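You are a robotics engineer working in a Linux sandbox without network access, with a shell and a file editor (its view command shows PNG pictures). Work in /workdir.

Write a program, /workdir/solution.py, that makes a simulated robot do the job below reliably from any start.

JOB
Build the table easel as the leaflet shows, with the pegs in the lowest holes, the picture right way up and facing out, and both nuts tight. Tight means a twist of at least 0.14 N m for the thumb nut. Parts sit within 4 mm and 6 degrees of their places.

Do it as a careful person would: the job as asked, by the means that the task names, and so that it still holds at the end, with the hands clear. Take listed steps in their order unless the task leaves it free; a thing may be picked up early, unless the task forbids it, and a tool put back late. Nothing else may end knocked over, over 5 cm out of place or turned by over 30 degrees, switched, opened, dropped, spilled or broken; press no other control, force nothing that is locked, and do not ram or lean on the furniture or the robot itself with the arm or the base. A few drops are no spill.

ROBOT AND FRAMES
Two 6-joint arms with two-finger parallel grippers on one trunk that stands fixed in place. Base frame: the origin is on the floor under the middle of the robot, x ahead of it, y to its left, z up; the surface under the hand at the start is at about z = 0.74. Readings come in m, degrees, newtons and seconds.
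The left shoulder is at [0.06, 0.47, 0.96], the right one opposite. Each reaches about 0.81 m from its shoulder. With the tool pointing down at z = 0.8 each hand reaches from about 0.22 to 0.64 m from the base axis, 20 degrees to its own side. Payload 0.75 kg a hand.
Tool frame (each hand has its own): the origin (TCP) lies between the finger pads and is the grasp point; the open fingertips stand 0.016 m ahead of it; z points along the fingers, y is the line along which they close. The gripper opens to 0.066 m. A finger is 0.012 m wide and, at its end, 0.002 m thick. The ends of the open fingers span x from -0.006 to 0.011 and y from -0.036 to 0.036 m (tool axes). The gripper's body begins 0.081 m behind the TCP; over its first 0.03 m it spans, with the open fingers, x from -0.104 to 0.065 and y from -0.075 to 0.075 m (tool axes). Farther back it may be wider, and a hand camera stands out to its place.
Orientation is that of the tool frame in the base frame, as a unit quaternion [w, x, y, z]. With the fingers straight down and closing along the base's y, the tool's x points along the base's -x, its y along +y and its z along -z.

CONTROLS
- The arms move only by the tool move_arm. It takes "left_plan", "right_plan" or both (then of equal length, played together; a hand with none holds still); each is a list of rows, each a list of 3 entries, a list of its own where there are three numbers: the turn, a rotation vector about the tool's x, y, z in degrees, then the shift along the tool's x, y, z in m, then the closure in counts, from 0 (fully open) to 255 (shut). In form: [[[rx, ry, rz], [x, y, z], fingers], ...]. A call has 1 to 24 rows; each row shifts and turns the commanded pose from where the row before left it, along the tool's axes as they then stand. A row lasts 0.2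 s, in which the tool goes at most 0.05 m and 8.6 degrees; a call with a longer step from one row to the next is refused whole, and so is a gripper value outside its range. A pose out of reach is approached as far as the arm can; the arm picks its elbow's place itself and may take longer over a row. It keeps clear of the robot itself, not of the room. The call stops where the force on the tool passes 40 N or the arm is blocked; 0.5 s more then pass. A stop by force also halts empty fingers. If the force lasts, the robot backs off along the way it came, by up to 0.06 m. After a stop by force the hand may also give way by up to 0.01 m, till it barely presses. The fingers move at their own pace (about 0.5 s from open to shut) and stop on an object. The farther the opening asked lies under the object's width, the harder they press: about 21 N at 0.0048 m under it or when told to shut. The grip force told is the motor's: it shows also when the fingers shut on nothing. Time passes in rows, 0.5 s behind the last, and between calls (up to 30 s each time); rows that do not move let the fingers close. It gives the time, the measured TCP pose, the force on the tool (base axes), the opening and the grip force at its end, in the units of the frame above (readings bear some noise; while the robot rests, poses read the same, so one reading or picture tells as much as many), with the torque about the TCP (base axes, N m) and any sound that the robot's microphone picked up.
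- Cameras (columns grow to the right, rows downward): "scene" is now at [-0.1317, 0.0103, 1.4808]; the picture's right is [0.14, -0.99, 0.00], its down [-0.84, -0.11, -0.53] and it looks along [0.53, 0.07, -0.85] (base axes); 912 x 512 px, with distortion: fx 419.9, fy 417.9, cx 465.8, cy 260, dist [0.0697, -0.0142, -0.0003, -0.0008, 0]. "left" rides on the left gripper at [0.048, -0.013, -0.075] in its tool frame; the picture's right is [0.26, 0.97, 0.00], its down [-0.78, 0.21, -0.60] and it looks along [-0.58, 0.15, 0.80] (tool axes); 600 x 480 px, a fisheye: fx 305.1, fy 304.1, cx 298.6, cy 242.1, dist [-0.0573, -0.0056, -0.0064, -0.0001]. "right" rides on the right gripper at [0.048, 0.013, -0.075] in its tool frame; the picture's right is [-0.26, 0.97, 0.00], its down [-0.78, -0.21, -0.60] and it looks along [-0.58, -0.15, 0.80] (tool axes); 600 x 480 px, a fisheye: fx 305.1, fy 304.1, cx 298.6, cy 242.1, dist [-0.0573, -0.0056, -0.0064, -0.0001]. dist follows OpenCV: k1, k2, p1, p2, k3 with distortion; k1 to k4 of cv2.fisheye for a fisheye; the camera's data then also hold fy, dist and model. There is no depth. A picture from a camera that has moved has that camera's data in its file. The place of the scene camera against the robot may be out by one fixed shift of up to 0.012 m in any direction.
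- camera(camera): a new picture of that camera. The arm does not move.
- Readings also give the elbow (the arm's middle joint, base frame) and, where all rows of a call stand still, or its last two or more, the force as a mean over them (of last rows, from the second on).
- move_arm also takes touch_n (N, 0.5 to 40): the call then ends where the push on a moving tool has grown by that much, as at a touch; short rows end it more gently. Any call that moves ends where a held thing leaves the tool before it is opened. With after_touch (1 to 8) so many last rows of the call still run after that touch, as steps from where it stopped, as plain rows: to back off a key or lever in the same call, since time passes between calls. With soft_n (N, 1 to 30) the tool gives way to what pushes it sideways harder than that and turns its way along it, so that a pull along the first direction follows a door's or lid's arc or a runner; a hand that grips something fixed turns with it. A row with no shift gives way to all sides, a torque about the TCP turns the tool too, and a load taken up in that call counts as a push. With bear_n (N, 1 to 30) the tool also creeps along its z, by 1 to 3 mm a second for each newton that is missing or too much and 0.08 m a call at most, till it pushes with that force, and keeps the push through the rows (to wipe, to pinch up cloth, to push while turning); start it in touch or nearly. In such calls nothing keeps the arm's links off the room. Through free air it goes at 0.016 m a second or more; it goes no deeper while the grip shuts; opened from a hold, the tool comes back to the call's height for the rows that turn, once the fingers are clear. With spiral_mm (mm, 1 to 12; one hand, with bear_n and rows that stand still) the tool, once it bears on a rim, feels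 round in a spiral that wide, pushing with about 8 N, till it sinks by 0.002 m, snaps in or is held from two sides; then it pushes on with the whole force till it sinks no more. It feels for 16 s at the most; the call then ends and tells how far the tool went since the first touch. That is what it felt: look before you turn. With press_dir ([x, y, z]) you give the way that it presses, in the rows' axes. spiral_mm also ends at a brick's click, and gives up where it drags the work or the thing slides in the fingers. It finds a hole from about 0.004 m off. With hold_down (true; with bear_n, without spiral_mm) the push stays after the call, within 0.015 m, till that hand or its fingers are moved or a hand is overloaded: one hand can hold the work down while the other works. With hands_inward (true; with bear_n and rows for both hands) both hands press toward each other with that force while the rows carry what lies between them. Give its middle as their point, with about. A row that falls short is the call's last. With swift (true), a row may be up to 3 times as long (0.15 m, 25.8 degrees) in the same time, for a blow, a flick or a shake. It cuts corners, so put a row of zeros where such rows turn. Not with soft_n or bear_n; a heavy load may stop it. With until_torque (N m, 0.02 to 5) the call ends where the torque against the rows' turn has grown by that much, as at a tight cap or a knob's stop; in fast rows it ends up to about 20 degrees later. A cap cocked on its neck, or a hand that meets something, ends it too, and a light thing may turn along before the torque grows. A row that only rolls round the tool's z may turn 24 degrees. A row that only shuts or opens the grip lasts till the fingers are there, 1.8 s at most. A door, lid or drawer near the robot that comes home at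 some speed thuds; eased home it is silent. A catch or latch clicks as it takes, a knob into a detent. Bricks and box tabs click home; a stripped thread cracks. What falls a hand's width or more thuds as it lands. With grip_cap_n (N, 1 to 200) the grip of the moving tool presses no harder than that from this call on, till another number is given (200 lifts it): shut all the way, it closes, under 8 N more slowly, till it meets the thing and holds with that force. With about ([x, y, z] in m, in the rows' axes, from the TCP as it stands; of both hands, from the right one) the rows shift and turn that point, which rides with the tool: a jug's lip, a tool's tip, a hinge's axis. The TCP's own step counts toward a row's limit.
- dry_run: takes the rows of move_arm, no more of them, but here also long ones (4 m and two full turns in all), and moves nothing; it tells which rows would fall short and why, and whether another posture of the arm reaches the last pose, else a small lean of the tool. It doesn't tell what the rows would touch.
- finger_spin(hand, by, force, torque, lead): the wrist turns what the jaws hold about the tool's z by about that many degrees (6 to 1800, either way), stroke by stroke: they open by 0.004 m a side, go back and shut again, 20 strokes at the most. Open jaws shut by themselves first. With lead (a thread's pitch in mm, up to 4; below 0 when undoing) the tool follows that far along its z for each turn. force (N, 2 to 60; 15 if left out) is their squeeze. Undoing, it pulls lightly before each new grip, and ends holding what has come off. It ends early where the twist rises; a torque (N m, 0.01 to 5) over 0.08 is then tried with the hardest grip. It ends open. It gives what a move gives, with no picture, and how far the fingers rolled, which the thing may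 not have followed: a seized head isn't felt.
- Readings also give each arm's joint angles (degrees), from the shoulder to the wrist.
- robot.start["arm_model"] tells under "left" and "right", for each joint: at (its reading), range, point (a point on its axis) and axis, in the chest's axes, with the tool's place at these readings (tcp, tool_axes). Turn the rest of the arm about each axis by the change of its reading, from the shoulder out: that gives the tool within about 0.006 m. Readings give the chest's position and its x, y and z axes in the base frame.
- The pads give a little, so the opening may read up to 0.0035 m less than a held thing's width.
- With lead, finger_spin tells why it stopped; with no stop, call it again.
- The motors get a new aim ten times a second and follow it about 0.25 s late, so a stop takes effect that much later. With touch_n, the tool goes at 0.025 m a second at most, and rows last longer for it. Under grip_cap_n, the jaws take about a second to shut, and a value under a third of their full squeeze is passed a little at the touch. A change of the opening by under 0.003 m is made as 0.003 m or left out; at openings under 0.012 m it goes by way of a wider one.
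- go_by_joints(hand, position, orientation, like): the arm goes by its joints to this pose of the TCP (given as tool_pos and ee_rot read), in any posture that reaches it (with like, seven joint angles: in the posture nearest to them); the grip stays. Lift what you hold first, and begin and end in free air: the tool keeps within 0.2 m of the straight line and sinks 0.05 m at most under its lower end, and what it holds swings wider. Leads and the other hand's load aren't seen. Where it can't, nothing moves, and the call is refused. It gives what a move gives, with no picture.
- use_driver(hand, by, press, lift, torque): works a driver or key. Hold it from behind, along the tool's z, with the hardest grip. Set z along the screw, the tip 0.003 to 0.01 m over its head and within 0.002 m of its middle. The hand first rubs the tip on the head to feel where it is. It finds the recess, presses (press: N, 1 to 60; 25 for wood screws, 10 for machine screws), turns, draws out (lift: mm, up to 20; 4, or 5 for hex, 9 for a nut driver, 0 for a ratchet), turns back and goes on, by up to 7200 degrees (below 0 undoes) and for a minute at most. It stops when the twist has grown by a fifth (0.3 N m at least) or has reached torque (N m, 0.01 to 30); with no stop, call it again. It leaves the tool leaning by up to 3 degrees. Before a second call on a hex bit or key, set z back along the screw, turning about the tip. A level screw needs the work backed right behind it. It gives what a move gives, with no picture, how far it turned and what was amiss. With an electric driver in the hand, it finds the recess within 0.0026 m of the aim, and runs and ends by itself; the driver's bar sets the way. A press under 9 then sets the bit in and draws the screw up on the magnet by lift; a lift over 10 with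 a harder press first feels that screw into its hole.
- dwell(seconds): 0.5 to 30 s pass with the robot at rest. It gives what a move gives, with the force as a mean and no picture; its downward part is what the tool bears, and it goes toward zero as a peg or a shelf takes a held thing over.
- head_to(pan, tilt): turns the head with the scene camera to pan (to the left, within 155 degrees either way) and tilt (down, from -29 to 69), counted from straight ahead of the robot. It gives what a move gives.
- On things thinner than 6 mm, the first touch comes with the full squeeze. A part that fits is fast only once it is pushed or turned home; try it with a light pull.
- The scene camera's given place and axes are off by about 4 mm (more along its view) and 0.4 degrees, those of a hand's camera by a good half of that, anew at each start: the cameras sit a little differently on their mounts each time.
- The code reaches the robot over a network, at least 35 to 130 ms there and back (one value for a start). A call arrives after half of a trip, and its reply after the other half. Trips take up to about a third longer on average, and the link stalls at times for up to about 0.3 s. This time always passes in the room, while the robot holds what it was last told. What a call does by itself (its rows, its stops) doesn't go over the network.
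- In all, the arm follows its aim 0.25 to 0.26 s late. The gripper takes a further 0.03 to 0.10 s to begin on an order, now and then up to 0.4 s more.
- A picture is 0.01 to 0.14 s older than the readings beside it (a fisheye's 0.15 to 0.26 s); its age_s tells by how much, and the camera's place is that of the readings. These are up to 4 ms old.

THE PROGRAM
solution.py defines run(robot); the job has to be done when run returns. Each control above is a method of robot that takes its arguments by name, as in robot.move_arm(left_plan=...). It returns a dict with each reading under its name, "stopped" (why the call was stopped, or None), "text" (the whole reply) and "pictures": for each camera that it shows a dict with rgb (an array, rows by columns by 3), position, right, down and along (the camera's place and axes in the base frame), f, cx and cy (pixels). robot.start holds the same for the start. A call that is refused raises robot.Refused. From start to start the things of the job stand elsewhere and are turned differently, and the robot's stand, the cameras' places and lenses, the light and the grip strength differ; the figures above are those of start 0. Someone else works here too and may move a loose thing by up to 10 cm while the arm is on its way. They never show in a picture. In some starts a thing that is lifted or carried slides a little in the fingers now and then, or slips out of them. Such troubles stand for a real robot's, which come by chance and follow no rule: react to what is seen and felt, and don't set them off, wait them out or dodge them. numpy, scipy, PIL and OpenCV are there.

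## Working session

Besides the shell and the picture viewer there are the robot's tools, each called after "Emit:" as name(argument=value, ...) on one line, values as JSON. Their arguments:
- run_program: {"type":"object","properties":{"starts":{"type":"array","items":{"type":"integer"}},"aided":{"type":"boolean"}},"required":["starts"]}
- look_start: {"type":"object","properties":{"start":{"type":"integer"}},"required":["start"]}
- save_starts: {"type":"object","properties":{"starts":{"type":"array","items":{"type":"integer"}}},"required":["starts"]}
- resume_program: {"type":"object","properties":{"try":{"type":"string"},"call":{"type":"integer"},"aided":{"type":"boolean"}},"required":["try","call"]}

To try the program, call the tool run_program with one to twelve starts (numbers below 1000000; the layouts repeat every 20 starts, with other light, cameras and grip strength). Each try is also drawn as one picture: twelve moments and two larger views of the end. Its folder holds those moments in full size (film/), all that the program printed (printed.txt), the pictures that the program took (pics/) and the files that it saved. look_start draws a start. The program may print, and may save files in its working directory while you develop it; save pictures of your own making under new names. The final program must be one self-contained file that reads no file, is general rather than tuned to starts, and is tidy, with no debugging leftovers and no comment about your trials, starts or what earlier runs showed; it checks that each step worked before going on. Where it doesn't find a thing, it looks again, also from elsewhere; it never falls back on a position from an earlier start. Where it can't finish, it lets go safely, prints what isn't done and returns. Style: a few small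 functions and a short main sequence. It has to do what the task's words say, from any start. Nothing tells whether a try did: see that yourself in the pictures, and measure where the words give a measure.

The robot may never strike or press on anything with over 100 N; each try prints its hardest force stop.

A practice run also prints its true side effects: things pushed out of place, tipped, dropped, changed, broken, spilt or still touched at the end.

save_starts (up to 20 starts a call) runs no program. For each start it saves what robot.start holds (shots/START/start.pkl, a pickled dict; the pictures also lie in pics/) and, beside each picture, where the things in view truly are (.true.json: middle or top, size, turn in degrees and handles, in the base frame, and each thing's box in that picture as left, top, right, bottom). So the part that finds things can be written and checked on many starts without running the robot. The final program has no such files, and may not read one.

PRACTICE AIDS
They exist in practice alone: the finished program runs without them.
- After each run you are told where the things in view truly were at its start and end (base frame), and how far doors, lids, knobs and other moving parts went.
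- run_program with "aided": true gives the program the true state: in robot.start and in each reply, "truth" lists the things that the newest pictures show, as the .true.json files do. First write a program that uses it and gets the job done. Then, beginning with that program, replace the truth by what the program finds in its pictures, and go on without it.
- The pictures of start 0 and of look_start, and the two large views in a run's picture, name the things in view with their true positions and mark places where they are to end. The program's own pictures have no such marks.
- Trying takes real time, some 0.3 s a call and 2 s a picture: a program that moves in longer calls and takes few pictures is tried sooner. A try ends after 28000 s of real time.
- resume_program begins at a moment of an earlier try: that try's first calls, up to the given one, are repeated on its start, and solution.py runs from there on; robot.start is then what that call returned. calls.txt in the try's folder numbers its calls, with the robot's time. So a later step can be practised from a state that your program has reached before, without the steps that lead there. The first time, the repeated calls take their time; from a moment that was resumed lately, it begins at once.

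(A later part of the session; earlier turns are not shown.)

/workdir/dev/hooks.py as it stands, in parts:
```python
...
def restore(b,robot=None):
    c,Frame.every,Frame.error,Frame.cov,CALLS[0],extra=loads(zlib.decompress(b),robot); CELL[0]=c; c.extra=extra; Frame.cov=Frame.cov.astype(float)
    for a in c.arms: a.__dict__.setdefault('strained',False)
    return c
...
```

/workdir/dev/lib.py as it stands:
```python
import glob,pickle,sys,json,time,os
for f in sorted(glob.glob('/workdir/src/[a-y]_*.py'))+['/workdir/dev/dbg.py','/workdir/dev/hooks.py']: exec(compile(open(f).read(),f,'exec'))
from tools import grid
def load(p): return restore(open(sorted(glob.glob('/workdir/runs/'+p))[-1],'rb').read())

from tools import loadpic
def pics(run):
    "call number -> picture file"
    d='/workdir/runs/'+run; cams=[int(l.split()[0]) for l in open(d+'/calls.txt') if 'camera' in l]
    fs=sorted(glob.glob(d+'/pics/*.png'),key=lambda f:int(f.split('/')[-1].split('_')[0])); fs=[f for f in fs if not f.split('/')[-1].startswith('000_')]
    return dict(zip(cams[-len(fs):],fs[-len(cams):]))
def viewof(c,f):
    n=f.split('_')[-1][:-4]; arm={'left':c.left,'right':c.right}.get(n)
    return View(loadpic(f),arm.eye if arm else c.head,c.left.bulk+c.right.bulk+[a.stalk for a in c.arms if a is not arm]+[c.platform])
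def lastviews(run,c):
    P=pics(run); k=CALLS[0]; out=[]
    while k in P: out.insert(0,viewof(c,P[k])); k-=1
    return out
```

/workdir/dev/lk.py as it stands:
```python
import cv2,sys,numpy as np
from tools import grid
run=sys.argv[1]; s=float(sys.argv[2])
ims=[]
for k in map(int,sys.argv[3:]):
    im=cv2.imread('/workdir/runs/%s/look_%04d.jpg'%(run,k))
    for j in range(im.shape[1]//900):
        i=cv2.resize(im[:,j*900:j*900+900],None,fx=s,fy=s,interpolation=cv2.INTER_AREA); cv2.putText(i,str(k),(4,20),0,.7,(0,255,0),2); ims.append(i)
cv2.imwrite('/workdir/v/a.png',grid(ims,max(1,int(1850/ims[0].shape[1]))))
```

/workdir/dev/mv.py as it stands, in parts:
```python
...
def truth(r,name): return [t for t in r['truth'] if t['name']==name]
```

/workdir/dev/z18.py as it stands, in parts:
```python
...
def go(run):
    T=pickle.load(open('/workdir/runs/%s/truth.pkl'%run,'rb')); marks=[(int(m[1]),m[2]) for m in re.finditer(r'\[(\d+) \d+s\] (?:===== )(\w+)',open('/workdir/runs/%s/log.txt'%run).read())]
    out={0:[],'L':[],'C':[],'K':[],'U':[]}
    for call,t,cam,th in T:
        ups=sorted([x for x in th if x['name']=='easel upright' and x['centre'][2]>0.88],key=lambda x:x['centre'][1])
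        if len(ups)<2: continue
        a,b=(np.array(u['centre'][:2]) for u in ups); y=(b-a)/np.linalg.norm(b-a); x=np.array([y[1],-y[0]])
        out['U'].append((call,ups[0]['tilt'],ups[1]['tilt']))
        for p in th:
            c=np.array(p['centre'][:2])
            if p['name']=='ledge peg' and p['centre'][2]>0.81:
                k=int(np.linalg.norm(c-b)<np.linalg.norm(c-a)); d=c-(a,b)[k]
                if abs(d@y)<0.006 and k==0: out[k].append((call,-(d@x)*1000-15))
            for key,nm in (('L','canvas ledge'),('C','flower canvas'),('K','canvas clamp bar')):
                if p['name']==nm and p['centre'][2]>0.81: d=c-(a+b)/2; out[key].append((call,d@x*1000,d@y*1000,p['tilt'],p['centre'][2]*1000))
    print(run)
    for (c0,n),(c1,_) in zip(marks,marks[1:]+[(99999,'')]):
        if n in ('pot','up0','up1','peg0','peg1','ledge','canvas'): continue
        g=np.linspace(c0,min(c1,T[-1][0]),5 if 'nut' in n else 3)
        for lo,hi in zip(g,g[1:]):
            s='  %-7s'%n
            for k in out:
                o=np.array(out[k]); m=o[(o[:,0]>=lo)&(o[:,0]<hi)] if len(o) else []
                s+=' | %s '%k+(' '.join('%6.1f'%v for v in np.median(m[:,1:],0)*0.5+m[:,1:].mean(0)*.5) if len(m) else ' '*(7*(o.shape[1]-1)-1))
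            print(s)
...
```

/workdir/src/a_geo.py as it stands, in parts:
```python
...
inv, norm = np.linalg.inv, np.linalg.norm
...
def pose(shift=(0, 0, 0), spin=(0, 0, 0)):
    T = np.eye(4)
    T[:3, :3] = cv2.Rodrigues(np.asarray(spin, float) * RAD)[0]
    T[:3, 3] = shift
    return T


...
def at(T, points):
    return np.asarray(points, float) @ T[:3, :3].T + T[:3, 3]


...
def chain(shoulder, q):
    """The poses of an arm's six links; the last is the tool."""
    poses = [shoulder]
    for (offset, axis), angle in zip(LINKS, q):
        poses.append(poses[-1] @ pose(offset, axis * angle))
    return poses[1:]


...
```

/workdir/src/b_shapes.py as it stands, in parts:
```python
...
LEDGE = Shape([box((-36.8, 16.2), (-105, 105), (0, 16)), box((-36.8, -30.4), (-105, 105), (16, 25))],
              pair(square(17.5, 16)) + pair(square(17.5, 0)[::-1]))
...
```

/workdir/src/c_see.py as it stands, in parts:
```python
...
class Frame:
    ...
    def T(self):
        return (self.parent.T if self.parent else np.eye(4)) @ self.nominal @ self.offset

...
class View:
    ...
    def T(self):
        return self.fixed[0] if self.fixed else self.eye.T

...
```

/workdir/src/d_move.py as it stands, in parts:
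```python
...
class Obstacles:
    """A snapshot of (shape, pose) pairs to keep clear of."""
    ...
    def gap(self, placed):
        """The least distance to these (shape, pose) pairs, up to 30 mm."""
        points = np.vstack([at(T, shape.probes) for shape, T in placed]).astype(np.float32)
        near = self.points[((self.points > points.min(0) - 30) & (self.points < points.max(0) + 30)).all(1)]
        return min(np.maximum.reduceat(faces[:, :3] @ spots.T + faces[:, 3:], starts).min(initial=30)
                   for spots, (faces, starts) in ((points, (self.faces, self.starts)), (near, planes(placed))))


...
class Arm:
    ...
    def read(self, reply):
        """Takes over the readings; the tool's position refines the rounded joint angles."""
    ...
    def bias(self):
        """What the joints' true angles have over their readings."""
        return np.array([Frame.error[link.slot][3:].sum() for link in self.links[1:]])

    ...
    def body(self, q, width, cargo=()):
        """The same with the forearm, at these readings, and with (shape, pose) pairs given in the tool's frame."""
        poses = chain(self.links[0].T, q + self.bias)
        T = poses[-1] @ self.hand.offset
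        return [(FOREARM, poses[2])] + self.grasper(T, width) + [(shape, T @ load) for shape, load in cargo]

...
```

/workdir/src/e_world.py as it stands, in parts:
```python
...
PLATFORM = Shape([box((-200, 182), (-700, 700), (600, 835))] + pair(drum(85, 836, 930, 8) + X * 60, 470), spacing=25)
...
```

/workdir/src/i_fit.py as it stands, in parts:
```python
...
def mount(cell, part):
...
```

```bash
cd /workdir/runs; for r in 031_start*; do echo == $r; grep '  end \|gauge\|\] canvas\|shove' $r/log.txt | sed 's/array//g' | cut -c1-120 | grep -v 'end pot\|end up\|end rail'; done
```

```text
== 031_start20
[674 1330s]   end peg0 [-0.79  0.73  1.04  1.02 -3.37  2.42]
[674 1330s]   end peg1 [-0.76 -0.84  1.15 -1.57 -1.63 -0.11]
[674 1330s]   end ledge [-135.24 -258.68 -110.98   -0.01   -8.63   -2.13]
[674 1330s]   end canvas [  77.34 -265.41  -96.39    0.09   -8.9    -1.7 ]
[674 1330s]   end clamp [ -59.24 -261.02 -232.02    0.26   -8.85   -1.66]
[674 1330s]   end nut0 [ -64.5   334.02 -286.51   -0.47   -8.41   -1.04]
[674 1330s]   end nut1 [ -48.04  308.38 -284.73   -2.35   -8.96   -1.93]
== 031_start21
[525 934s] look ['r'] canvas 0.78
[528 937s] look ['r'] canvas 0.91
[539 949s] look ['r'] canvas 0.81
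[1056 1747s] gauge peg0 40 [ 0.05 -0.01  1.25] 60
[1062 1759s] gauge peg1 40 [ 0.23 -1.68  0.74] 45
[1073 1780s] canvas [-2.25 -1.84  0.23 -0.02  2.73 -0.41] meadow 1.5152689075269135
[1514 2420s] gauge peg0 40 [-0.89  0.32  1.12] 58
[1520 2435s] gauge peg1 40 [-0.19 -0.07  1.03] 59
[1531 2453s] canvas [-1.71 -0.65 -0.87  0.51  2.83 -0.22] meadow 1.7374088692964071
[1538 2469s]   end peg0 [-0.77  0.23  1.09 -1.62 -3.31 -0.04]
[1538 2469s]   end peg1 [-0.24 -0.01  1.13  0.08 -3.02  0.  ]
[1538 2469s]   end ledge [ 0.47  0.1   0.06  0.27 -3.64 -0.12]
[1538 2469s]   end canvas [-1.71 -0.65 -0.87  0.51  2.83 -0.22]
[1538 2469s]   end clamp [ 0.32 -0.2  -0.73  0.15  2.3   0.23]
[1538 2469s]   end nut0 [-0.07  0.13 -0.02  0.88  0.38 -0.01]
[1538 2469s]   end nut1 [ 0.16 -0.09  0.13  0.18  0.12  0.13]
== 031_start22
[707 1186s] look ['r'] canvas 0.81
[711 1190s] look ['r'] canvas 0.83
[720 1200s] look ['r'] canvas 0.76
[1249 2084s] gauge peg0 40 [-0.37  0.24  1.01] 58
[1255 2097s] gauge peg1 40 [-0.04 -0.11  1.08] 57
[1267 2125s] canvas [-2.22  0.92 -1.2   0.61  3.14 -0.01] meadow 0.4
[1780 2851s] gauge peg0 40 [-0.36  0.01  0.97] 58
[1786 2865s] gauge peg1 40 [-0.41 -0.05  1.19] 48
[1790 2870s] gauge peg1 40 [-0.64 -0.14  1.23] 60
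[1801 2889s] canvas [-2.35  0.99  0.57  0.02  3.07 -0.48] meadow 1.5335217121886933
[1809 2908s]   end peg0 [-0.25 -0.    0.37 -0.02 -3.59 -0.  ]
[1809 2908s]   end peg1 [-0.65 -0.12  1.29  0.2  -3.06  0.01]
[1809 2908s]   end ledge [ 0.35 -0.48 -0.06  0.07 -3.92  0.31]
[1809 2908s]   end canvas [-2.35  0.99  0.57  0.02  3.07 -0.48]
[1809 2908s]   end clamp [ 0.23  0.07 -0.5   0.28  2.95  0.18]
[1809 2908s]   end nut0 [-0.43 -0.02  0.28 -0.04 -0.26 -0.21]
[1809 2908s]   end nut1 [ 0.62 -0.7  -0.14  0.34  0.16 -0.51]
== 031_start23
[607 1002s] look ['r'] canvas 0.80
[611 1006s] look ['r'] canvas 0.80
[620 1016s] look ['r'] canvas 0.86
[678 1115s] look ['l', 'r'] canvas 0.81
[1237 1928s] gauge peg0 40 [-0.21  0.04  1.1 ] 57
[1243 1939s] gauge peg1 40 [ 0.16 -0.1   0.89] 61
[1255 1966s] canvas [-1.24 -2.87 -0.2   1.11  2.72  0.06] meadow 1.6577117611955559
[1255 1966s] shove canvas 5.999244727287514 right (([0.04, 1.  , 0.01]), ([-0.27,  0.  ,  0.96]))
[1299 2047s] gauge peg0 40 [-1.68  1.71  0.99] 58
[1306 2063s] gauge peg1 40 [-0.12 -0.02  0.97] 57
[1317 2084s] canvas [-2.15 -2.15 -1.95  0.76  2.96  0.21] meadow 1.7047061434002715
[1849 2763s] gauge peg0 40 [-1.05 -0.01  0.77] 58
[1855 2774s] gauge peg1 40 [-0.28 -0.04  1.16] 57
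[1867 2798s] canvas [-1.59 -1.08 -0.85  0.13  3.03  0.26] meadow 1.351165694980347
[1874 2816s]   end peg0 [-0.86 -0.11  0.91  2.86 -3.33  0.07]
[1874 2816s]   end peg1 [-0.34  0.11  0.93 -0.95 -2.93 -0.02]
[1874 2816s]   end ledge [ 0.06  0.1   0.14  0.19 -3.17  0.06]
[1874 2816s]   end canvas [-1.59 -1.08 -0.85  0.13  3.03  0.26]
[1874 2816s]   end clamp [-0.4  -0.35 -0.46  0.2   3.49 -0.06]
[1874 2816s]   end nut0 [ 0.09 -0.24 -0.13 -0.    0.37 -0.99]
[1874 2816s]   end nut1 [ 0.14 -0.22 -0.09  0.09  0.01  0.18]
== 031_start25
[574 982s] look ['r'] canvas 0.78
[578 986s] look ['r'] canvas 0.75
[603 1031s] look ['l', 'r'] canvas 0.96
[613 1059s] look ['r'] canvas 0.81
[617 1063s] look ['r'] canvas 0.82
[624 1071s] look ['r'] canvas 0.70
[1333 2159s] gauge peg0 40 [-0.35  0.04  0.96] 58
[1339 2171s] gauge peg1 40 [-0.03 -0.13  1.08] 58
[1352 2201s] canvas [-1.19 -1.84  0.21  0.29  2.18  0.29] meadow 1.8679923148481907
[2001 3014s] gauge peg0 40 [-0.3   0.03  1.24] 60
[2008 3030s] gauge peg1 40 [-0.56  0.46  0.9 ] 60
[2021 3061s] canvas [-0.16 -0.45  0.78 -0.09  2.98 -0.94] meadow 1.6092881317851613
[2029 3080s]   end peg0 [-0.15  0.11  0.88  0.6  -3.1   0.02]
[2029 3080s]   end peg1 [-0.41  0.25  0.54 -4.75 -2.49 -0.12]
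[2029 3080s]   end ledge [ 0.49 -0.09  0.12  0.06 -3.84  0.07]
[2029 3080s]   end canvas [-0.16 -0.45  0.78 -0.09  2.98 -0.94]
[2029 3080s]   end clamp [-0.31  0.13 -0.53 -0.04  2.65  0.05]
[2029 3080s]   end nut0 [-0.03  0.04  0.02 -0.55  0.06 -0.71]
[2029 3080s]   end nut1 [ 0.2  -0.05  0.19 -0.07 -0.63  0.01]
== 031_start27
[518 877s] look ['r'] canvas 0.87
[521 881s] look ['r'] canvas 0.77
[528 889s] look ['r'] canvas 0.78
[1144 1793s] gauge peg0 40 [-0.42  0.11  0.95] 60
[1150 1806s] gauge peg1 40 [ 0.05 -0.13  0.14] 59
[1161 1827s] canvas [ 2.38 -3.1   0.44  1.23  1.41 -2.02] meadow 1.5328689167191323
[1161 1827s] shove canvas 5.999874905680961 right (([0.05, 1.  , 0.02]), ([-0.44,  0.  ,  0.9 ]))
[1203 1910s] gauge peg0 40 [-0.26  0.11  1.48] 60
[1207 1916s] gauge peg0 40 [-0.03  1.44  0.91] 56
[1213 1930s] gauge peg1 40 [-0.24 -0.06  0.83] 61
[1225 1958s] canvas [ 0.37  2.45  0.94 -0.43  1.71  0.33] meadow 1.5053400266519326
[1799 2715s] gauge peg0 40 [-0.26  0.05  1.98] 59
[1806 2734s] gauge peg1 40 [-0.81 -0.19  0.74] 56
[1820 2772s] canvas [ 0.63  1.04 -0.16 -0.09  1.34  0.19] meadow 1.6610574965882372
[1827 2789s]   end peg0 [-0.28  0.02  1.78 -0.34 -3.36 -0.01]
[1827 2789s]   end peg1 [-0.89  0.3   0.88 -1.23 -2.13 -0.03]
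[1827 2789s]   end ledge [ 0.21 -0.    0.03 -0.06 -2.44 -0.02]
[1827 2789s]   end canvas [ 0.63  1.04 -0.16 -0.09  1.34  0.19]
[1827 2789s]   end clamp [ 0.39 -0.22  0.58  0.28  2.82  0.22]
[1827 2789s]   end nut0 [ 0.13 -0.09  0.02  0.13  0.44 -0.37]
[1827 2789s]   end nut1 [ 0.26  0.08 -0.23  0.17  0.47 -0.77]
== 031_start28
[666 1273s] look ['r'] canvas 0.79
[670 1277s] look ['r'] canvas 0.79
[678 1286s] look ['r'] canvas 0.72
[1153 2023s] gauge peg0 40 [-0.24  0.04  1.25] 57
[1159 2035s] gauge peg1 40 [-0.49  1.56  1.05] 60
[1173 2073s] canvas [-0.41 -1.08  0.8  -0.11  1.54 -0.14] meadow 1.7891696928690508
[1524 2606s] gauge peg0 40 [-0.69 -0.04  1.46] 60
[1530 2620s] gauge peg1 40 [-0.23  0.05  1.15] 57
[1541 2640s] canvas [-0.67  0.67 -0.89  0.04  1.47  0.34] meadow 1.5803562534844455
[1547 2655s]   end peg0 [-0.61 -0.11  1.31  0.26 -3.08  0.01]
[1547 2655s]   end peg1 [-0.15  0.04  0.65 -0.11 -3.04 -0.  ]
[1547 2655s]   end ledge [ 0.47  0.45 -0.1   0.08 -3.6  -0.  ]
[1547 2655s]   end canvas [-0.67  0.67 -0.89  0.04  1.47  0.34]
[1547 2655s]   end clamp [ 0.53 -0.01 -0.03 -0.14  1.19 -0.39]
[1547 2655s]   end nut0 [ 0.18  0.05 -0.51 -0.06  0.19  0.2 ]
[1547 2655s]   end nut1 [-0.28 -0.36 -0.37  0.09  0.36 -0.15]
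== 031_start31
[538 885s] look ['r'] canvas 0.91
[541 888s] look ['r'] canvas 0.75
[552 900s] look ['r'] canvas 0.81
[1266 1926s] gauge peg0 40 [-0.67 -1.83  0.92] 59
[1272 1938s] gauge peg1 40 [-0.29 -0.1   0.78] 60
[1283 1959s] canvas [ 0.33  0.21 -0.33 -0.01  0.75  0.14] meadow 1.6284781022358814
[1973 2820s] gauge peg0 40 [-0.15  0.01  0.72] 59
[1980 2839s] gauge peg1 40 [-0.47 -0.09  0.71] 59
[1992 2861s] canvas [ 0.88  1.16 -0.63  0.18  0.39  0.01] meadow 1.3409861868391681
[2000 2880s]   end peg0 [-0.33  0.05  0.91 -0.08 -3.62 -0.  ]
[2000 2880s]   end peg1 [-0.45 -0.42  0.93 -2.95 -3.47 -0.08]
[2000 2880s]   end ledge [ 0.41 -0.04  0.41 -0.14 -3.95 -0.03]
[2000 2880s]   end canvas [ 0.88  1.16 -0.63  0.18  0.39  0.01]
[2000 2880s]   end clamp [ 0.55  0.39  0.78 -0.07  1.98  0.53]
[2000 2880s]   end nut0 [ 0.08 -0.03  0.28  0.06  0.16  0.56]
[2000 2880s]   end nut1 [ 0.09 -0.02  0.05 -0.03  0.3   0.28]
== 031_start33
[1008 1723s]   end peg0 [-0.87 -0.07  0.74 -4.76 -3.06 -0.03]
[1008 1723s]   end peg1 [-0.36  0.18  0.68  1.27 -1.57  0.47]
[1008 1723s]   end ledge [-134.18  355.92 -107.46    5.5    -6.26  -73.16]
[1008 1723s]   end canvas [  44.75 -260.41 -101.27    0.5    -8.89   -5.63]
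[1008 1723s]   end clamp [ -88.8  -248.21 -236.78    0.61   -8.26   -5.19]
[1008 1723s]   end nut0 [-105.62  350.33 -290.29    0.11   -7.68   -5.77]
[1008 1723s]   end nut1 [-118.61  377.18 -301.29  -12.1    -8.82   -6.29]
== 031_start34
[534 895s] look ['r'] canvas 0.92
[538 899s] look ['r'] canvas 0.90
[545 907s] look ['r'] canvas 0.73
[759 1370s]   end peg0 [-0.73 -0.28  1.11  0.41 -1.96 -1.53]
[759 1370s]   end peg1 [-0.64  0.18  0.92 -0.21 -2.52 -0.1 ]
[759 1370s]   end ledge [ 0.62 -0.15  0.14 -0.05 -3.87 -0.11]
[759 1370s]   end canvas [-0.68 -0.46 -0.16  0.01  2.92 -0.15]
[759 1370s]   end clamp [ -21.78 -260.96 -228.25    1.03   11.08   -7.04]
[759 1370s]   end nut0 [-128.41  349.96 -295.4    -0.39   -8.36   -0.47]
[759 1370s]   end nut1 [-182.24  302.88 -302.95   -0.41   -7.95   -1.82]
== 031_start35
[837 1418s] look ['r'] canvas 0.84
[842 1423s] look ['r'] canvas 0.88
[851 1434s] look ['r'] canvas 0.78
[1389 2238s] gauge peg0 40 [-0.05  0.01  1.11] 60
[1395 2255s] gauge peg0 40 [-0.79 -0.38  1.28] 60
[1401 2267s] gauge peg1 40 [-1.27 -1.37  0.8 ] 60
[1413 2294s] canvas [-0.83  0.96  0.09  0.14  0.94 -0.23] meadow 1.5598152848404054
[1820 2867s] gauge peg0 40 [-1.18  0.88  1.03] 60
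[1826 2880s] gauge peg1 40 [-0.25  0.6   0.98] 59
[1838 2905s] canvas [ 0.28  1.86 -0.88  0.02  1.13 -0.22] meadow 1.545011124024986
[1846 2926s]   end peg0 [-0.91  0.69  0.99  0.87 -3.79  0.02]
[1846 2926s]   end peg1 [-1.    0.79  1.08 -8.49 -2.98 -0.22]
[1846 2926s]   end ledge [ 0.26  0.51 -0.14  0.01 -3.74  0.04]
[1846 2926s]   end canvas [ 0.28  1.86 -0.88  0.02  1.13 -0.22]
[1846 2926s]   end clamp [-0.   -0.06 -0.37  0.07  1.49  0.04]
[1846 2926s]   end nut0 [ 0.   -0.01  0.   -0.34 -0.3  -0.21]
[1846 2926s]   end nut1 [ 1.87  0.02  0.21 -0.11  0.18 -0.  ]
== 031_start37
[577 1002s] look ['r'] canvas 0.78
[580 1006s] look ['r'] canvas 0.77
[589 1016s] look ['r'] canvas 0.83
[1210 2037s] gauge peg0 40 [0.01 0.   1.27] 58
[1216 2050s] gauge peg1 40 [-0.41 -0.97  0.84] 58
[1228 2074s] canvas [-0.67  0.81 -0.39  0.06  1.25  0.05] meadow 1.500840787333507
[1647 2670s] gauge peg0 40 [-0.25  0.03  1.08] 60
[1653 2683s] gauge peg1 40 [-0.35 -0.1   1.01] 58
[1667 2722s] canvas [-0.66  1.9  -0.87 -0.16  1.23 -0.59] meadow 1.4569081296140043
[1675 2745s]   end peg0 [-0.17 -0.01  1.15 -0.26 -3.33 -0.01]
[1675 2745s]   end peg1 [-0.41  0.05  1.15 -0.59 -3.43 -0.02]
[1675 2745s]   end ledge [ 0.12  0.35  0.56 -0.03 -4.51 -0.3 ]
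[1675 2745s]   end canvas [-0.66  1.9  -0.87 -0.16  1.23 -0.59]
[1675 2745s]   end clamp [-0.71  0.31  0.34 -0.08  2.15 -1.36]
[1675 2745s]   end nut0 [ 0.35 -0.3   0.15  1.    0.47 -1.44]
[1675 2745s]   end nut1 [ 0.21 -0.13  0.07  0.02  0.19 -0.37]
```

```bash
cd /workdir/dev; export OMP_NUM_THREADS=1; ls ../runs/031_start20 | grep -v 'pre_\|look_' ; ls ../runs/031_start20/film; sed -n '428,440p' ../runs/031_start20/calls.txt | cut -c1-420; cat > z26.py <<'E'
from lib import *
for run,snaps in (('031_start20',('435','469','535','667')),('031_start28',('418','446','481','509','540'))):
  for s in snaps:
    c=load(run+'/snap_%s_trouble.pkl'%s); a=c.right; ob=Obstacles([(PLATFORM,pose())])
    b=a.body(a.q,a.width)
    print(run,s,'hand',a.hand.T[:3,3].round(),'x',a.hand.T[:3,0].round(2),'z',a.hand.T[:3,2].round(2),'w %.0f'%a.width,'q',a.q.round(),'gap',[round(float(ob.gap([p]))) for p in b],'min x',[round(at(T,sh.corners)[:,0].min()) for sh,T in b])
E
python z26.py
```

```text
calls.txt
film
film.png
log.txt
moves.pkl
pics
printed.txt
snap_128_in.pkl
snap_133_pot.pkl
snap_151_held.pkl
snap_189_in.pkl
snap_194_up0.pkl
snap_215_held.pkl
snap_250_in.pkl
snap_255_up1.pkl
snap_279_held.pkl
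snap_348_in.pkl
snap_353_peg0.pkl
snap_371_held.pkl
snap_415_in.pkl
snap_420_peg1.pkl
snap_435_trouble.pkl
snap_469_trouble.pkl
snap_503_trouble.pkl
snap_535_trouble.pkl
snap_568_trouble.pkl
snap_601_trouble.pkl
snap_633_trouble.pkl
snap_667_trouble.pkl
snap_675_end.pkl
snap_82_survey.pkl
snap_99_held.pkl
solution.py
truth.pkl
00_0s.png
01_52s.png
02_100s.png
03_165s.png
04_277s.png
05_391s.png
06_623s.png
07_779s.png
08_943s.png
09_1095s.png
10_1233s.png
11_1330s.png
428 760.2 s move_arm
429 761.0 s move_arm
430 761.1 s camera
431 763.1 s move_arm
432 763.9 s move_arm
433 764.7 s move_arm
434 764.8 s camera
435 767.0 s move_arm
436 767.8 s go_by_joints
437 768.6 s move_arm
438 770.5 s move_arm
439 771.3 s go_by_joints
440 776.8 s move_arm
031_start20 435 hand [ 255. -221.  785.] x [ 0.    1.   -0.01] z [ 0.02 -0.01 -1.  ] w 66 q [ 54.  16. 130.   1.  33. 150.] gap [30, 22, 30, 30, 13, 30, 11] min x [113, 177, 254, 288, 196, 292, 193]
031_start20 469 hand [ 255. -213.  786.] x [-0.01 -1.   -0.  ] z [ 0.  0. -1.] w 66 q [ 53.  16. 129.   4.  34. -32.] gap [30, 25, 30, 11, 30, 12, 30] min x [115, 178, 231, 196, 288, 194, 292]
031_start20 535 hand [ 259. -219.  789.] x [0.01 1.   0.01] z [-0.08  0.01 -1.  ] w 60 q [ 50.  17. 127.  10.  38. 140.] gap [30, 30, 30, 30, 22, 30, 22] min x [124, 189, 266, 288, 207, 297, 204]
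031_start20 667 hand [ 259. -236.  786.] x [0.02 1.   0.01] z [ 0.01  0.01 -1.  ] w 63 q [ 50.  14. 132.   4.  32. 146.] gap [30, 24, 30, 30, 14, 30, 17] min x [115, 182, 260, 291, 202, 295, 199]
031_start28 418 hand [ 251. -252.  796.] x [-0.01  1.   -0.01] z [ 0.01 -0.01 -1.  ] w 66 q [ 53.  10. 137.  -5.  30. 147.] gap [30, 30, 30, 30, 8, 30, 7] min x [110, 173, 251, 284, 192, 288, 189]
031_start28 446 hand [ 250. -238.  802.] x [-0.01  1.   -0.01] z [ 0.01 -0.01 -1.  ] w 66 q [ 54.  11. 134.  -4.  33. 148.] gap [30, 30, 30, 30, 9, 30, 8] min x [109, 173, 251, 283, 191, 288, 188]
031_start28 481 hand [ 254. -259.  804.] x [ 0.01 -1.   -0.  ] z [-0.12  0.   -0.99] w 0 q [ 47.  10. 134.   5.  38. -47.] gap [30, 30, 30, 30, 30, 30, 30] min x [120, 188, 239, 234, 252, 232, 264]
031_start28 509 hand [ 251. -252.  800.] x [ 0.    1.   -0.01] z [ 0.01 -0.01 -1.  ] w 66 q [ 52.   9. 137.  -4.  31. 146.] gap [30, 30, 30, 30, 10, 30, 9] min x [108, 174, 252, 284, 192, 288, 189]
031_start28 540 hand [ 251. -246.  784.] x [ 0. -1. -0.] z [-0.01  0.   -1.  ] w 66 q [ 52.  13. 136.  -2.  29. -36.] gap [30, 24, 30, 11, 30, 9, 30] min x [119, 176, 229, 193, 284, 191, 290]
```

View /workdir/runs/031_start20/film.png

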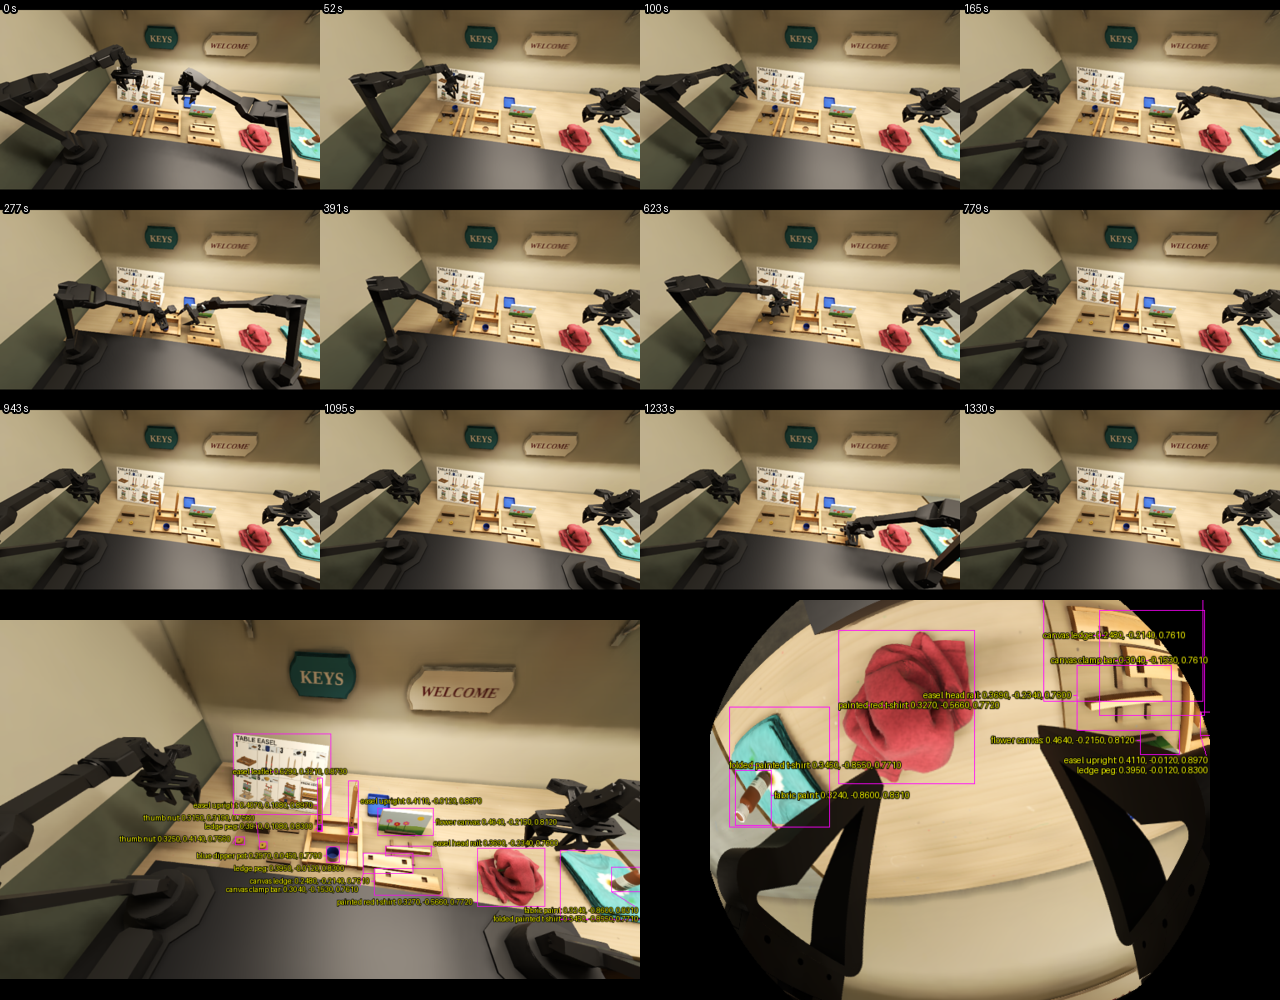

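```bash
cd /workdir/runs; grep '!!' 031_start20/log.txt | cut -c180-700 | head -3; grep -h 'plan ledge' 0[23]*_start{0,2,8,19,22}/log.txt | sed 's/array//g' | cut -c1-150 | head -20; cd ../dev; export OMP_NUM_THREADS=1; cat > z27.py <<'E'
from lib import *
run='031_start20'; M=pickle.load(open('/workdir/runs/%s/moves.pkl'%run,'rb'))
for s,p in (('435','433'),('469','467'),('535','533'),('667','665')):
    c=restore(open('/workdir/runs/%s/pre_%04d.pkl'%(run,int(p)),'rb').read()); a=c.right; ob=Obstacles([(PLATFORM,pose())])
    print(s,'before',a.hand.T[:3,3].round(),'z',a.hand.T[:3,2].round(2),'read',chain(a.mount,a.q)[-1][:3,3].round(),'bias',a.bias.round(1),'shoulder',a.links[0].T[:3,3].round(),'ledge',at(c.ledge.T,LEDGE.middle).round(),'board',c.board.T[:3,3].round(1))
E
python z27.py; python lk.py 031_start20 0.7 434 534
```

```text
opped in row 4 (right hand): the force on the tool passed its limit at 44 N (the readings are from after the stop); the commanded pose is now the measured one']
opped in row 4 (right hand): the force on the tool passed its limit at 45 N (the readings are from after the stop); the commanded pose is now the measured one']
opped in row 4 (right hand): the force on the tool passed its limit at 40 N (the readings are from after the stop); the commanded pose is now the measured one']
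[378 648s] plan ledge 28.297795081630536 [('right', ([-10.,   0.,   6.]), ([ 0.,  0., -1.])), ('left', ([-10.,  42.,   8.]), ([ 0. , -1. , -0.3]))]
[446 690s] plan ledge 31.974084513868686 [('right', ([-11.,   0.,   7.]), ([-0.1,  0. , -1. ])), ('left', ([-10.,  27.,   8.]), ([ 0. , -1. , -0.3]))]
[532 939s] plan ledge 29.93628276576271 [('right', ([-11.,   0.,   7.]), ([-0.1,  0. , -1. ])), ('left', ([-10.,  27.,   8.]), ([ 0. , -1. , -0.3]))]
[602 1008s] plan ledge 32.4 [('right', ([-10.,  15.,   6.]), ([ 0.,  0., -1.])), ('left', ([-10.,  72.,   8.]), ([ 0. , -1. , -0.3]))]
435 before [ 254. -221.  792.] z [ 0.01 -0.02 -1.  ] read [ 241. -219.  791.] bias [ 1.4  0.1 -0.1 -3.6  0.5 -3.3] shoulder [  73. -471.  961.] ledge [ 254. -218.  761.] board [348.8  48.1 749.6]
469 before [ 255. -213.  794.] z [-0.  0. -1.] read [ 243. -211.  793.] bias [ 1.4  0.1 -0.1 -3.6  0.5 -3.3] shoulder [  73. -471.  961.] ledge [ 255. -218.  762.] board [348.8  48.1 749.6]
535 before [ 259. -220.  789.] z [-0.08 -0.01 -1.  ] read [ 247. -216.  789.] bias [ 1.4  0.1 -0.1 -3.6  0.5 -3.3] shoulder [  73. -471.  961.] ledge [ 256. -217.  761.] board [348.8  48.1 749.6]
667 before [ 258. -237.  787.] z [-0.01 -0.   -1.  ] read [ 246. -234.  786.] bias [ 1.4  0.1 -0.1 -3.6  0.5 -3.3] shoulder [  73. -471.  962.] ledge [ 258. -218.  761.] board [348.8  48.1 749.6]
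```

View /workdir/v/a.png

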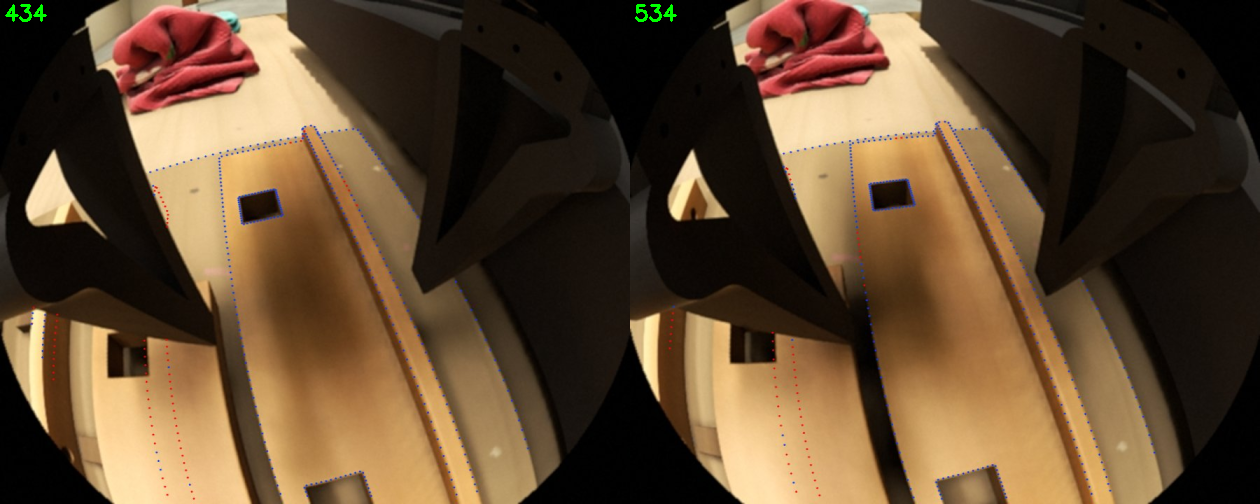

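```bash
cd /workdir/dev; export OMP_NUM_THREADS=1; cat > z28.py <<'E'
from lib import *
import re
L={}
for l in open('/workdir/layouts.txt'):
    m=re.match(r'== (\d+) \[(.*?), (.*?),',l)
    if m: L[int(m[1])]=np.array([float(m[2]),float(m[3]),0.749])*1000
for run in sorted(glob.glob('/workdir/runs/031_*')):
    run=run.split('/')[-1]; b=L[int(run.split('start')[1])%20]; s=run
    for tag in ('survey','up1','peg1','end'):
        c=load(run+'/snap_*_%s.pkl'%tag)
        s+=' | %s B%s L%s R%s'%(tag,(c.board.T[:3,3]-b).round()[:2],*[(a.links[0].T[:3,3]-a.mount[:3,3]).round()[:2] for a in c.arms])
    print(s)
T=pickle.load(open('/workdir/runs/031_start20/truth.pkl','rb')); last=None
for call,t,cam,th in T:
    for p in th:
        if p['name']=='canvas clamp bar' and (last is None or norm(np.subtract(p['centre'],last))>0.003): last=p['centre']; print(call,t,last)
E
python z28.py
```

```text
031_start20 | survey B[10. -2.] L[-7.  0.] R[14. -1.] | up1 B[10. -2.] L[-7.  0.] R[13. -1.] | peg1 B[10. -2.] L[-8.  0.] R[13. -1.] | end B[10. -2.] L[-8.  0.] R[13. -1.]
031_start21 | survey B[-0.  2.] L[-3. -0.] R[-4.  5.] | up1 B[-0.  3.] L[-3. -1.] R[-4.  5.] | peg1 B[-0.  3.] L[-2. -0.] R[-4.  5.] | end B[-0.  3.] L[-3. -0.] R[-4.  5.]
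031_start22 | survey B[ 1. -5.] L[-0. -0.] R[ 0. -8.] | up1 B[ 1. -6.] L[-1. -2.] R[ 1. -9.] | peg1 B[ 1. -6.] L[-1. -2.] R[ 1. -9.] | end B[ 1. -6.] L[-1. -2.] R[ 1. -9.]
031_start23 | survey B[-3.  2.] L[3. 4.] R[-4.  6.] | up1 B[-3.  2.] L[3. 4.] R[-4.  6.] | peg1 B[-3.  2.] L[4. 4.] R[-4.  6.] | end B[-3.  2.] L[4. 4.] R[-4.  6.]
031_start25 | survey B[-4.  1.] L[-2.  2.] R[-10.   1.] | up1 B[-4.  0.] L[-1.  2.] R[-11.   2.] | peg1 B[-4.  1.] L[-1.  2.] R[-11.   2.] | end B[-4.  1.] L[-1.  2.] R[-11.   2.]
031_start27 | survey B[2. 2.] L[-3.  0.] R[4. 0.] | up1 B[2. 2.] L[-3. -0.] R[5. 0.] | peg1 B[2. 2.] L[-3. -0.] R[5. 0.] | end B[2. 2.] L[-3. -0.] R[ 5. -0.]
031_start28 | survey B[5. 6.] L[1. 1.] R[21. -1.] | up1 B[5. 5.] L[1. 1.] R[21. -1.] | peg1 B[5. 5.] L[1. 0.] R[21. -1.] | end B[5. 5.] L[1. 1.] R[20. -1.]
031_start31 | survey B[11.  5.] L[ 5. -2.] R[12. -0.] | up1 B[11.  4.] L[ 5. -3.] R[13. -1.] | peg1 B[11.  4.] L[ 5. -3.] R[13. -1.] | end B[11.  4.] L[ 5. -2.] R[14. -1.]
031_start33 | survey B[-0. -6.] L[-0. -4.] R[ -4. -12.] | up1 B[ 0. -6.] L[ 1. -4.] R[ -4. -11.] | peg1 B[ 0. -6.] L[ 1. -5.] R[ -4. -11.] | end B[ 0. -6.] L[ 0. -5.] R[ -4. -11.]
031_start34 | survey B[7. 3.] L[1. 1.] R[7. 1.] | up1 B[6. 3.] L[1. 0.] R[6. 0.] | peg1 B[6. 3.] L[1. 0.] R[6. 1.] | end B[6. 3.] L[0. 1.] R[7. 1.]
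031_start35 | survey B[ 5. -9.] L[ -4. -13.] R[ 13. -15.] | up1 B[ 4. -8.] L[ -4. -13.] R[ 12. -14.] | peg1 B[ 4. -8.] L[ -3. -13.] R[ 12. -14.] | end B[ 4. -8.] L[ -3. -13.] R[ 12. -14.]
031_start37 | survey B[-3. -1.] L[1. 0.] R[-11.   1.] | up1 B[-3. -1.] L[2. 0.] R[-9.  1.] | peg1 B[-3. -1.] L[ 2. -0.] R[-9.  1.] | end B[-3. -2.] L[ 2. -0.] R[-8.  1.]
1 0 [0.327, -0.215, 0.762]
265 498.1 [0.304, -0.155, 0.761]
```

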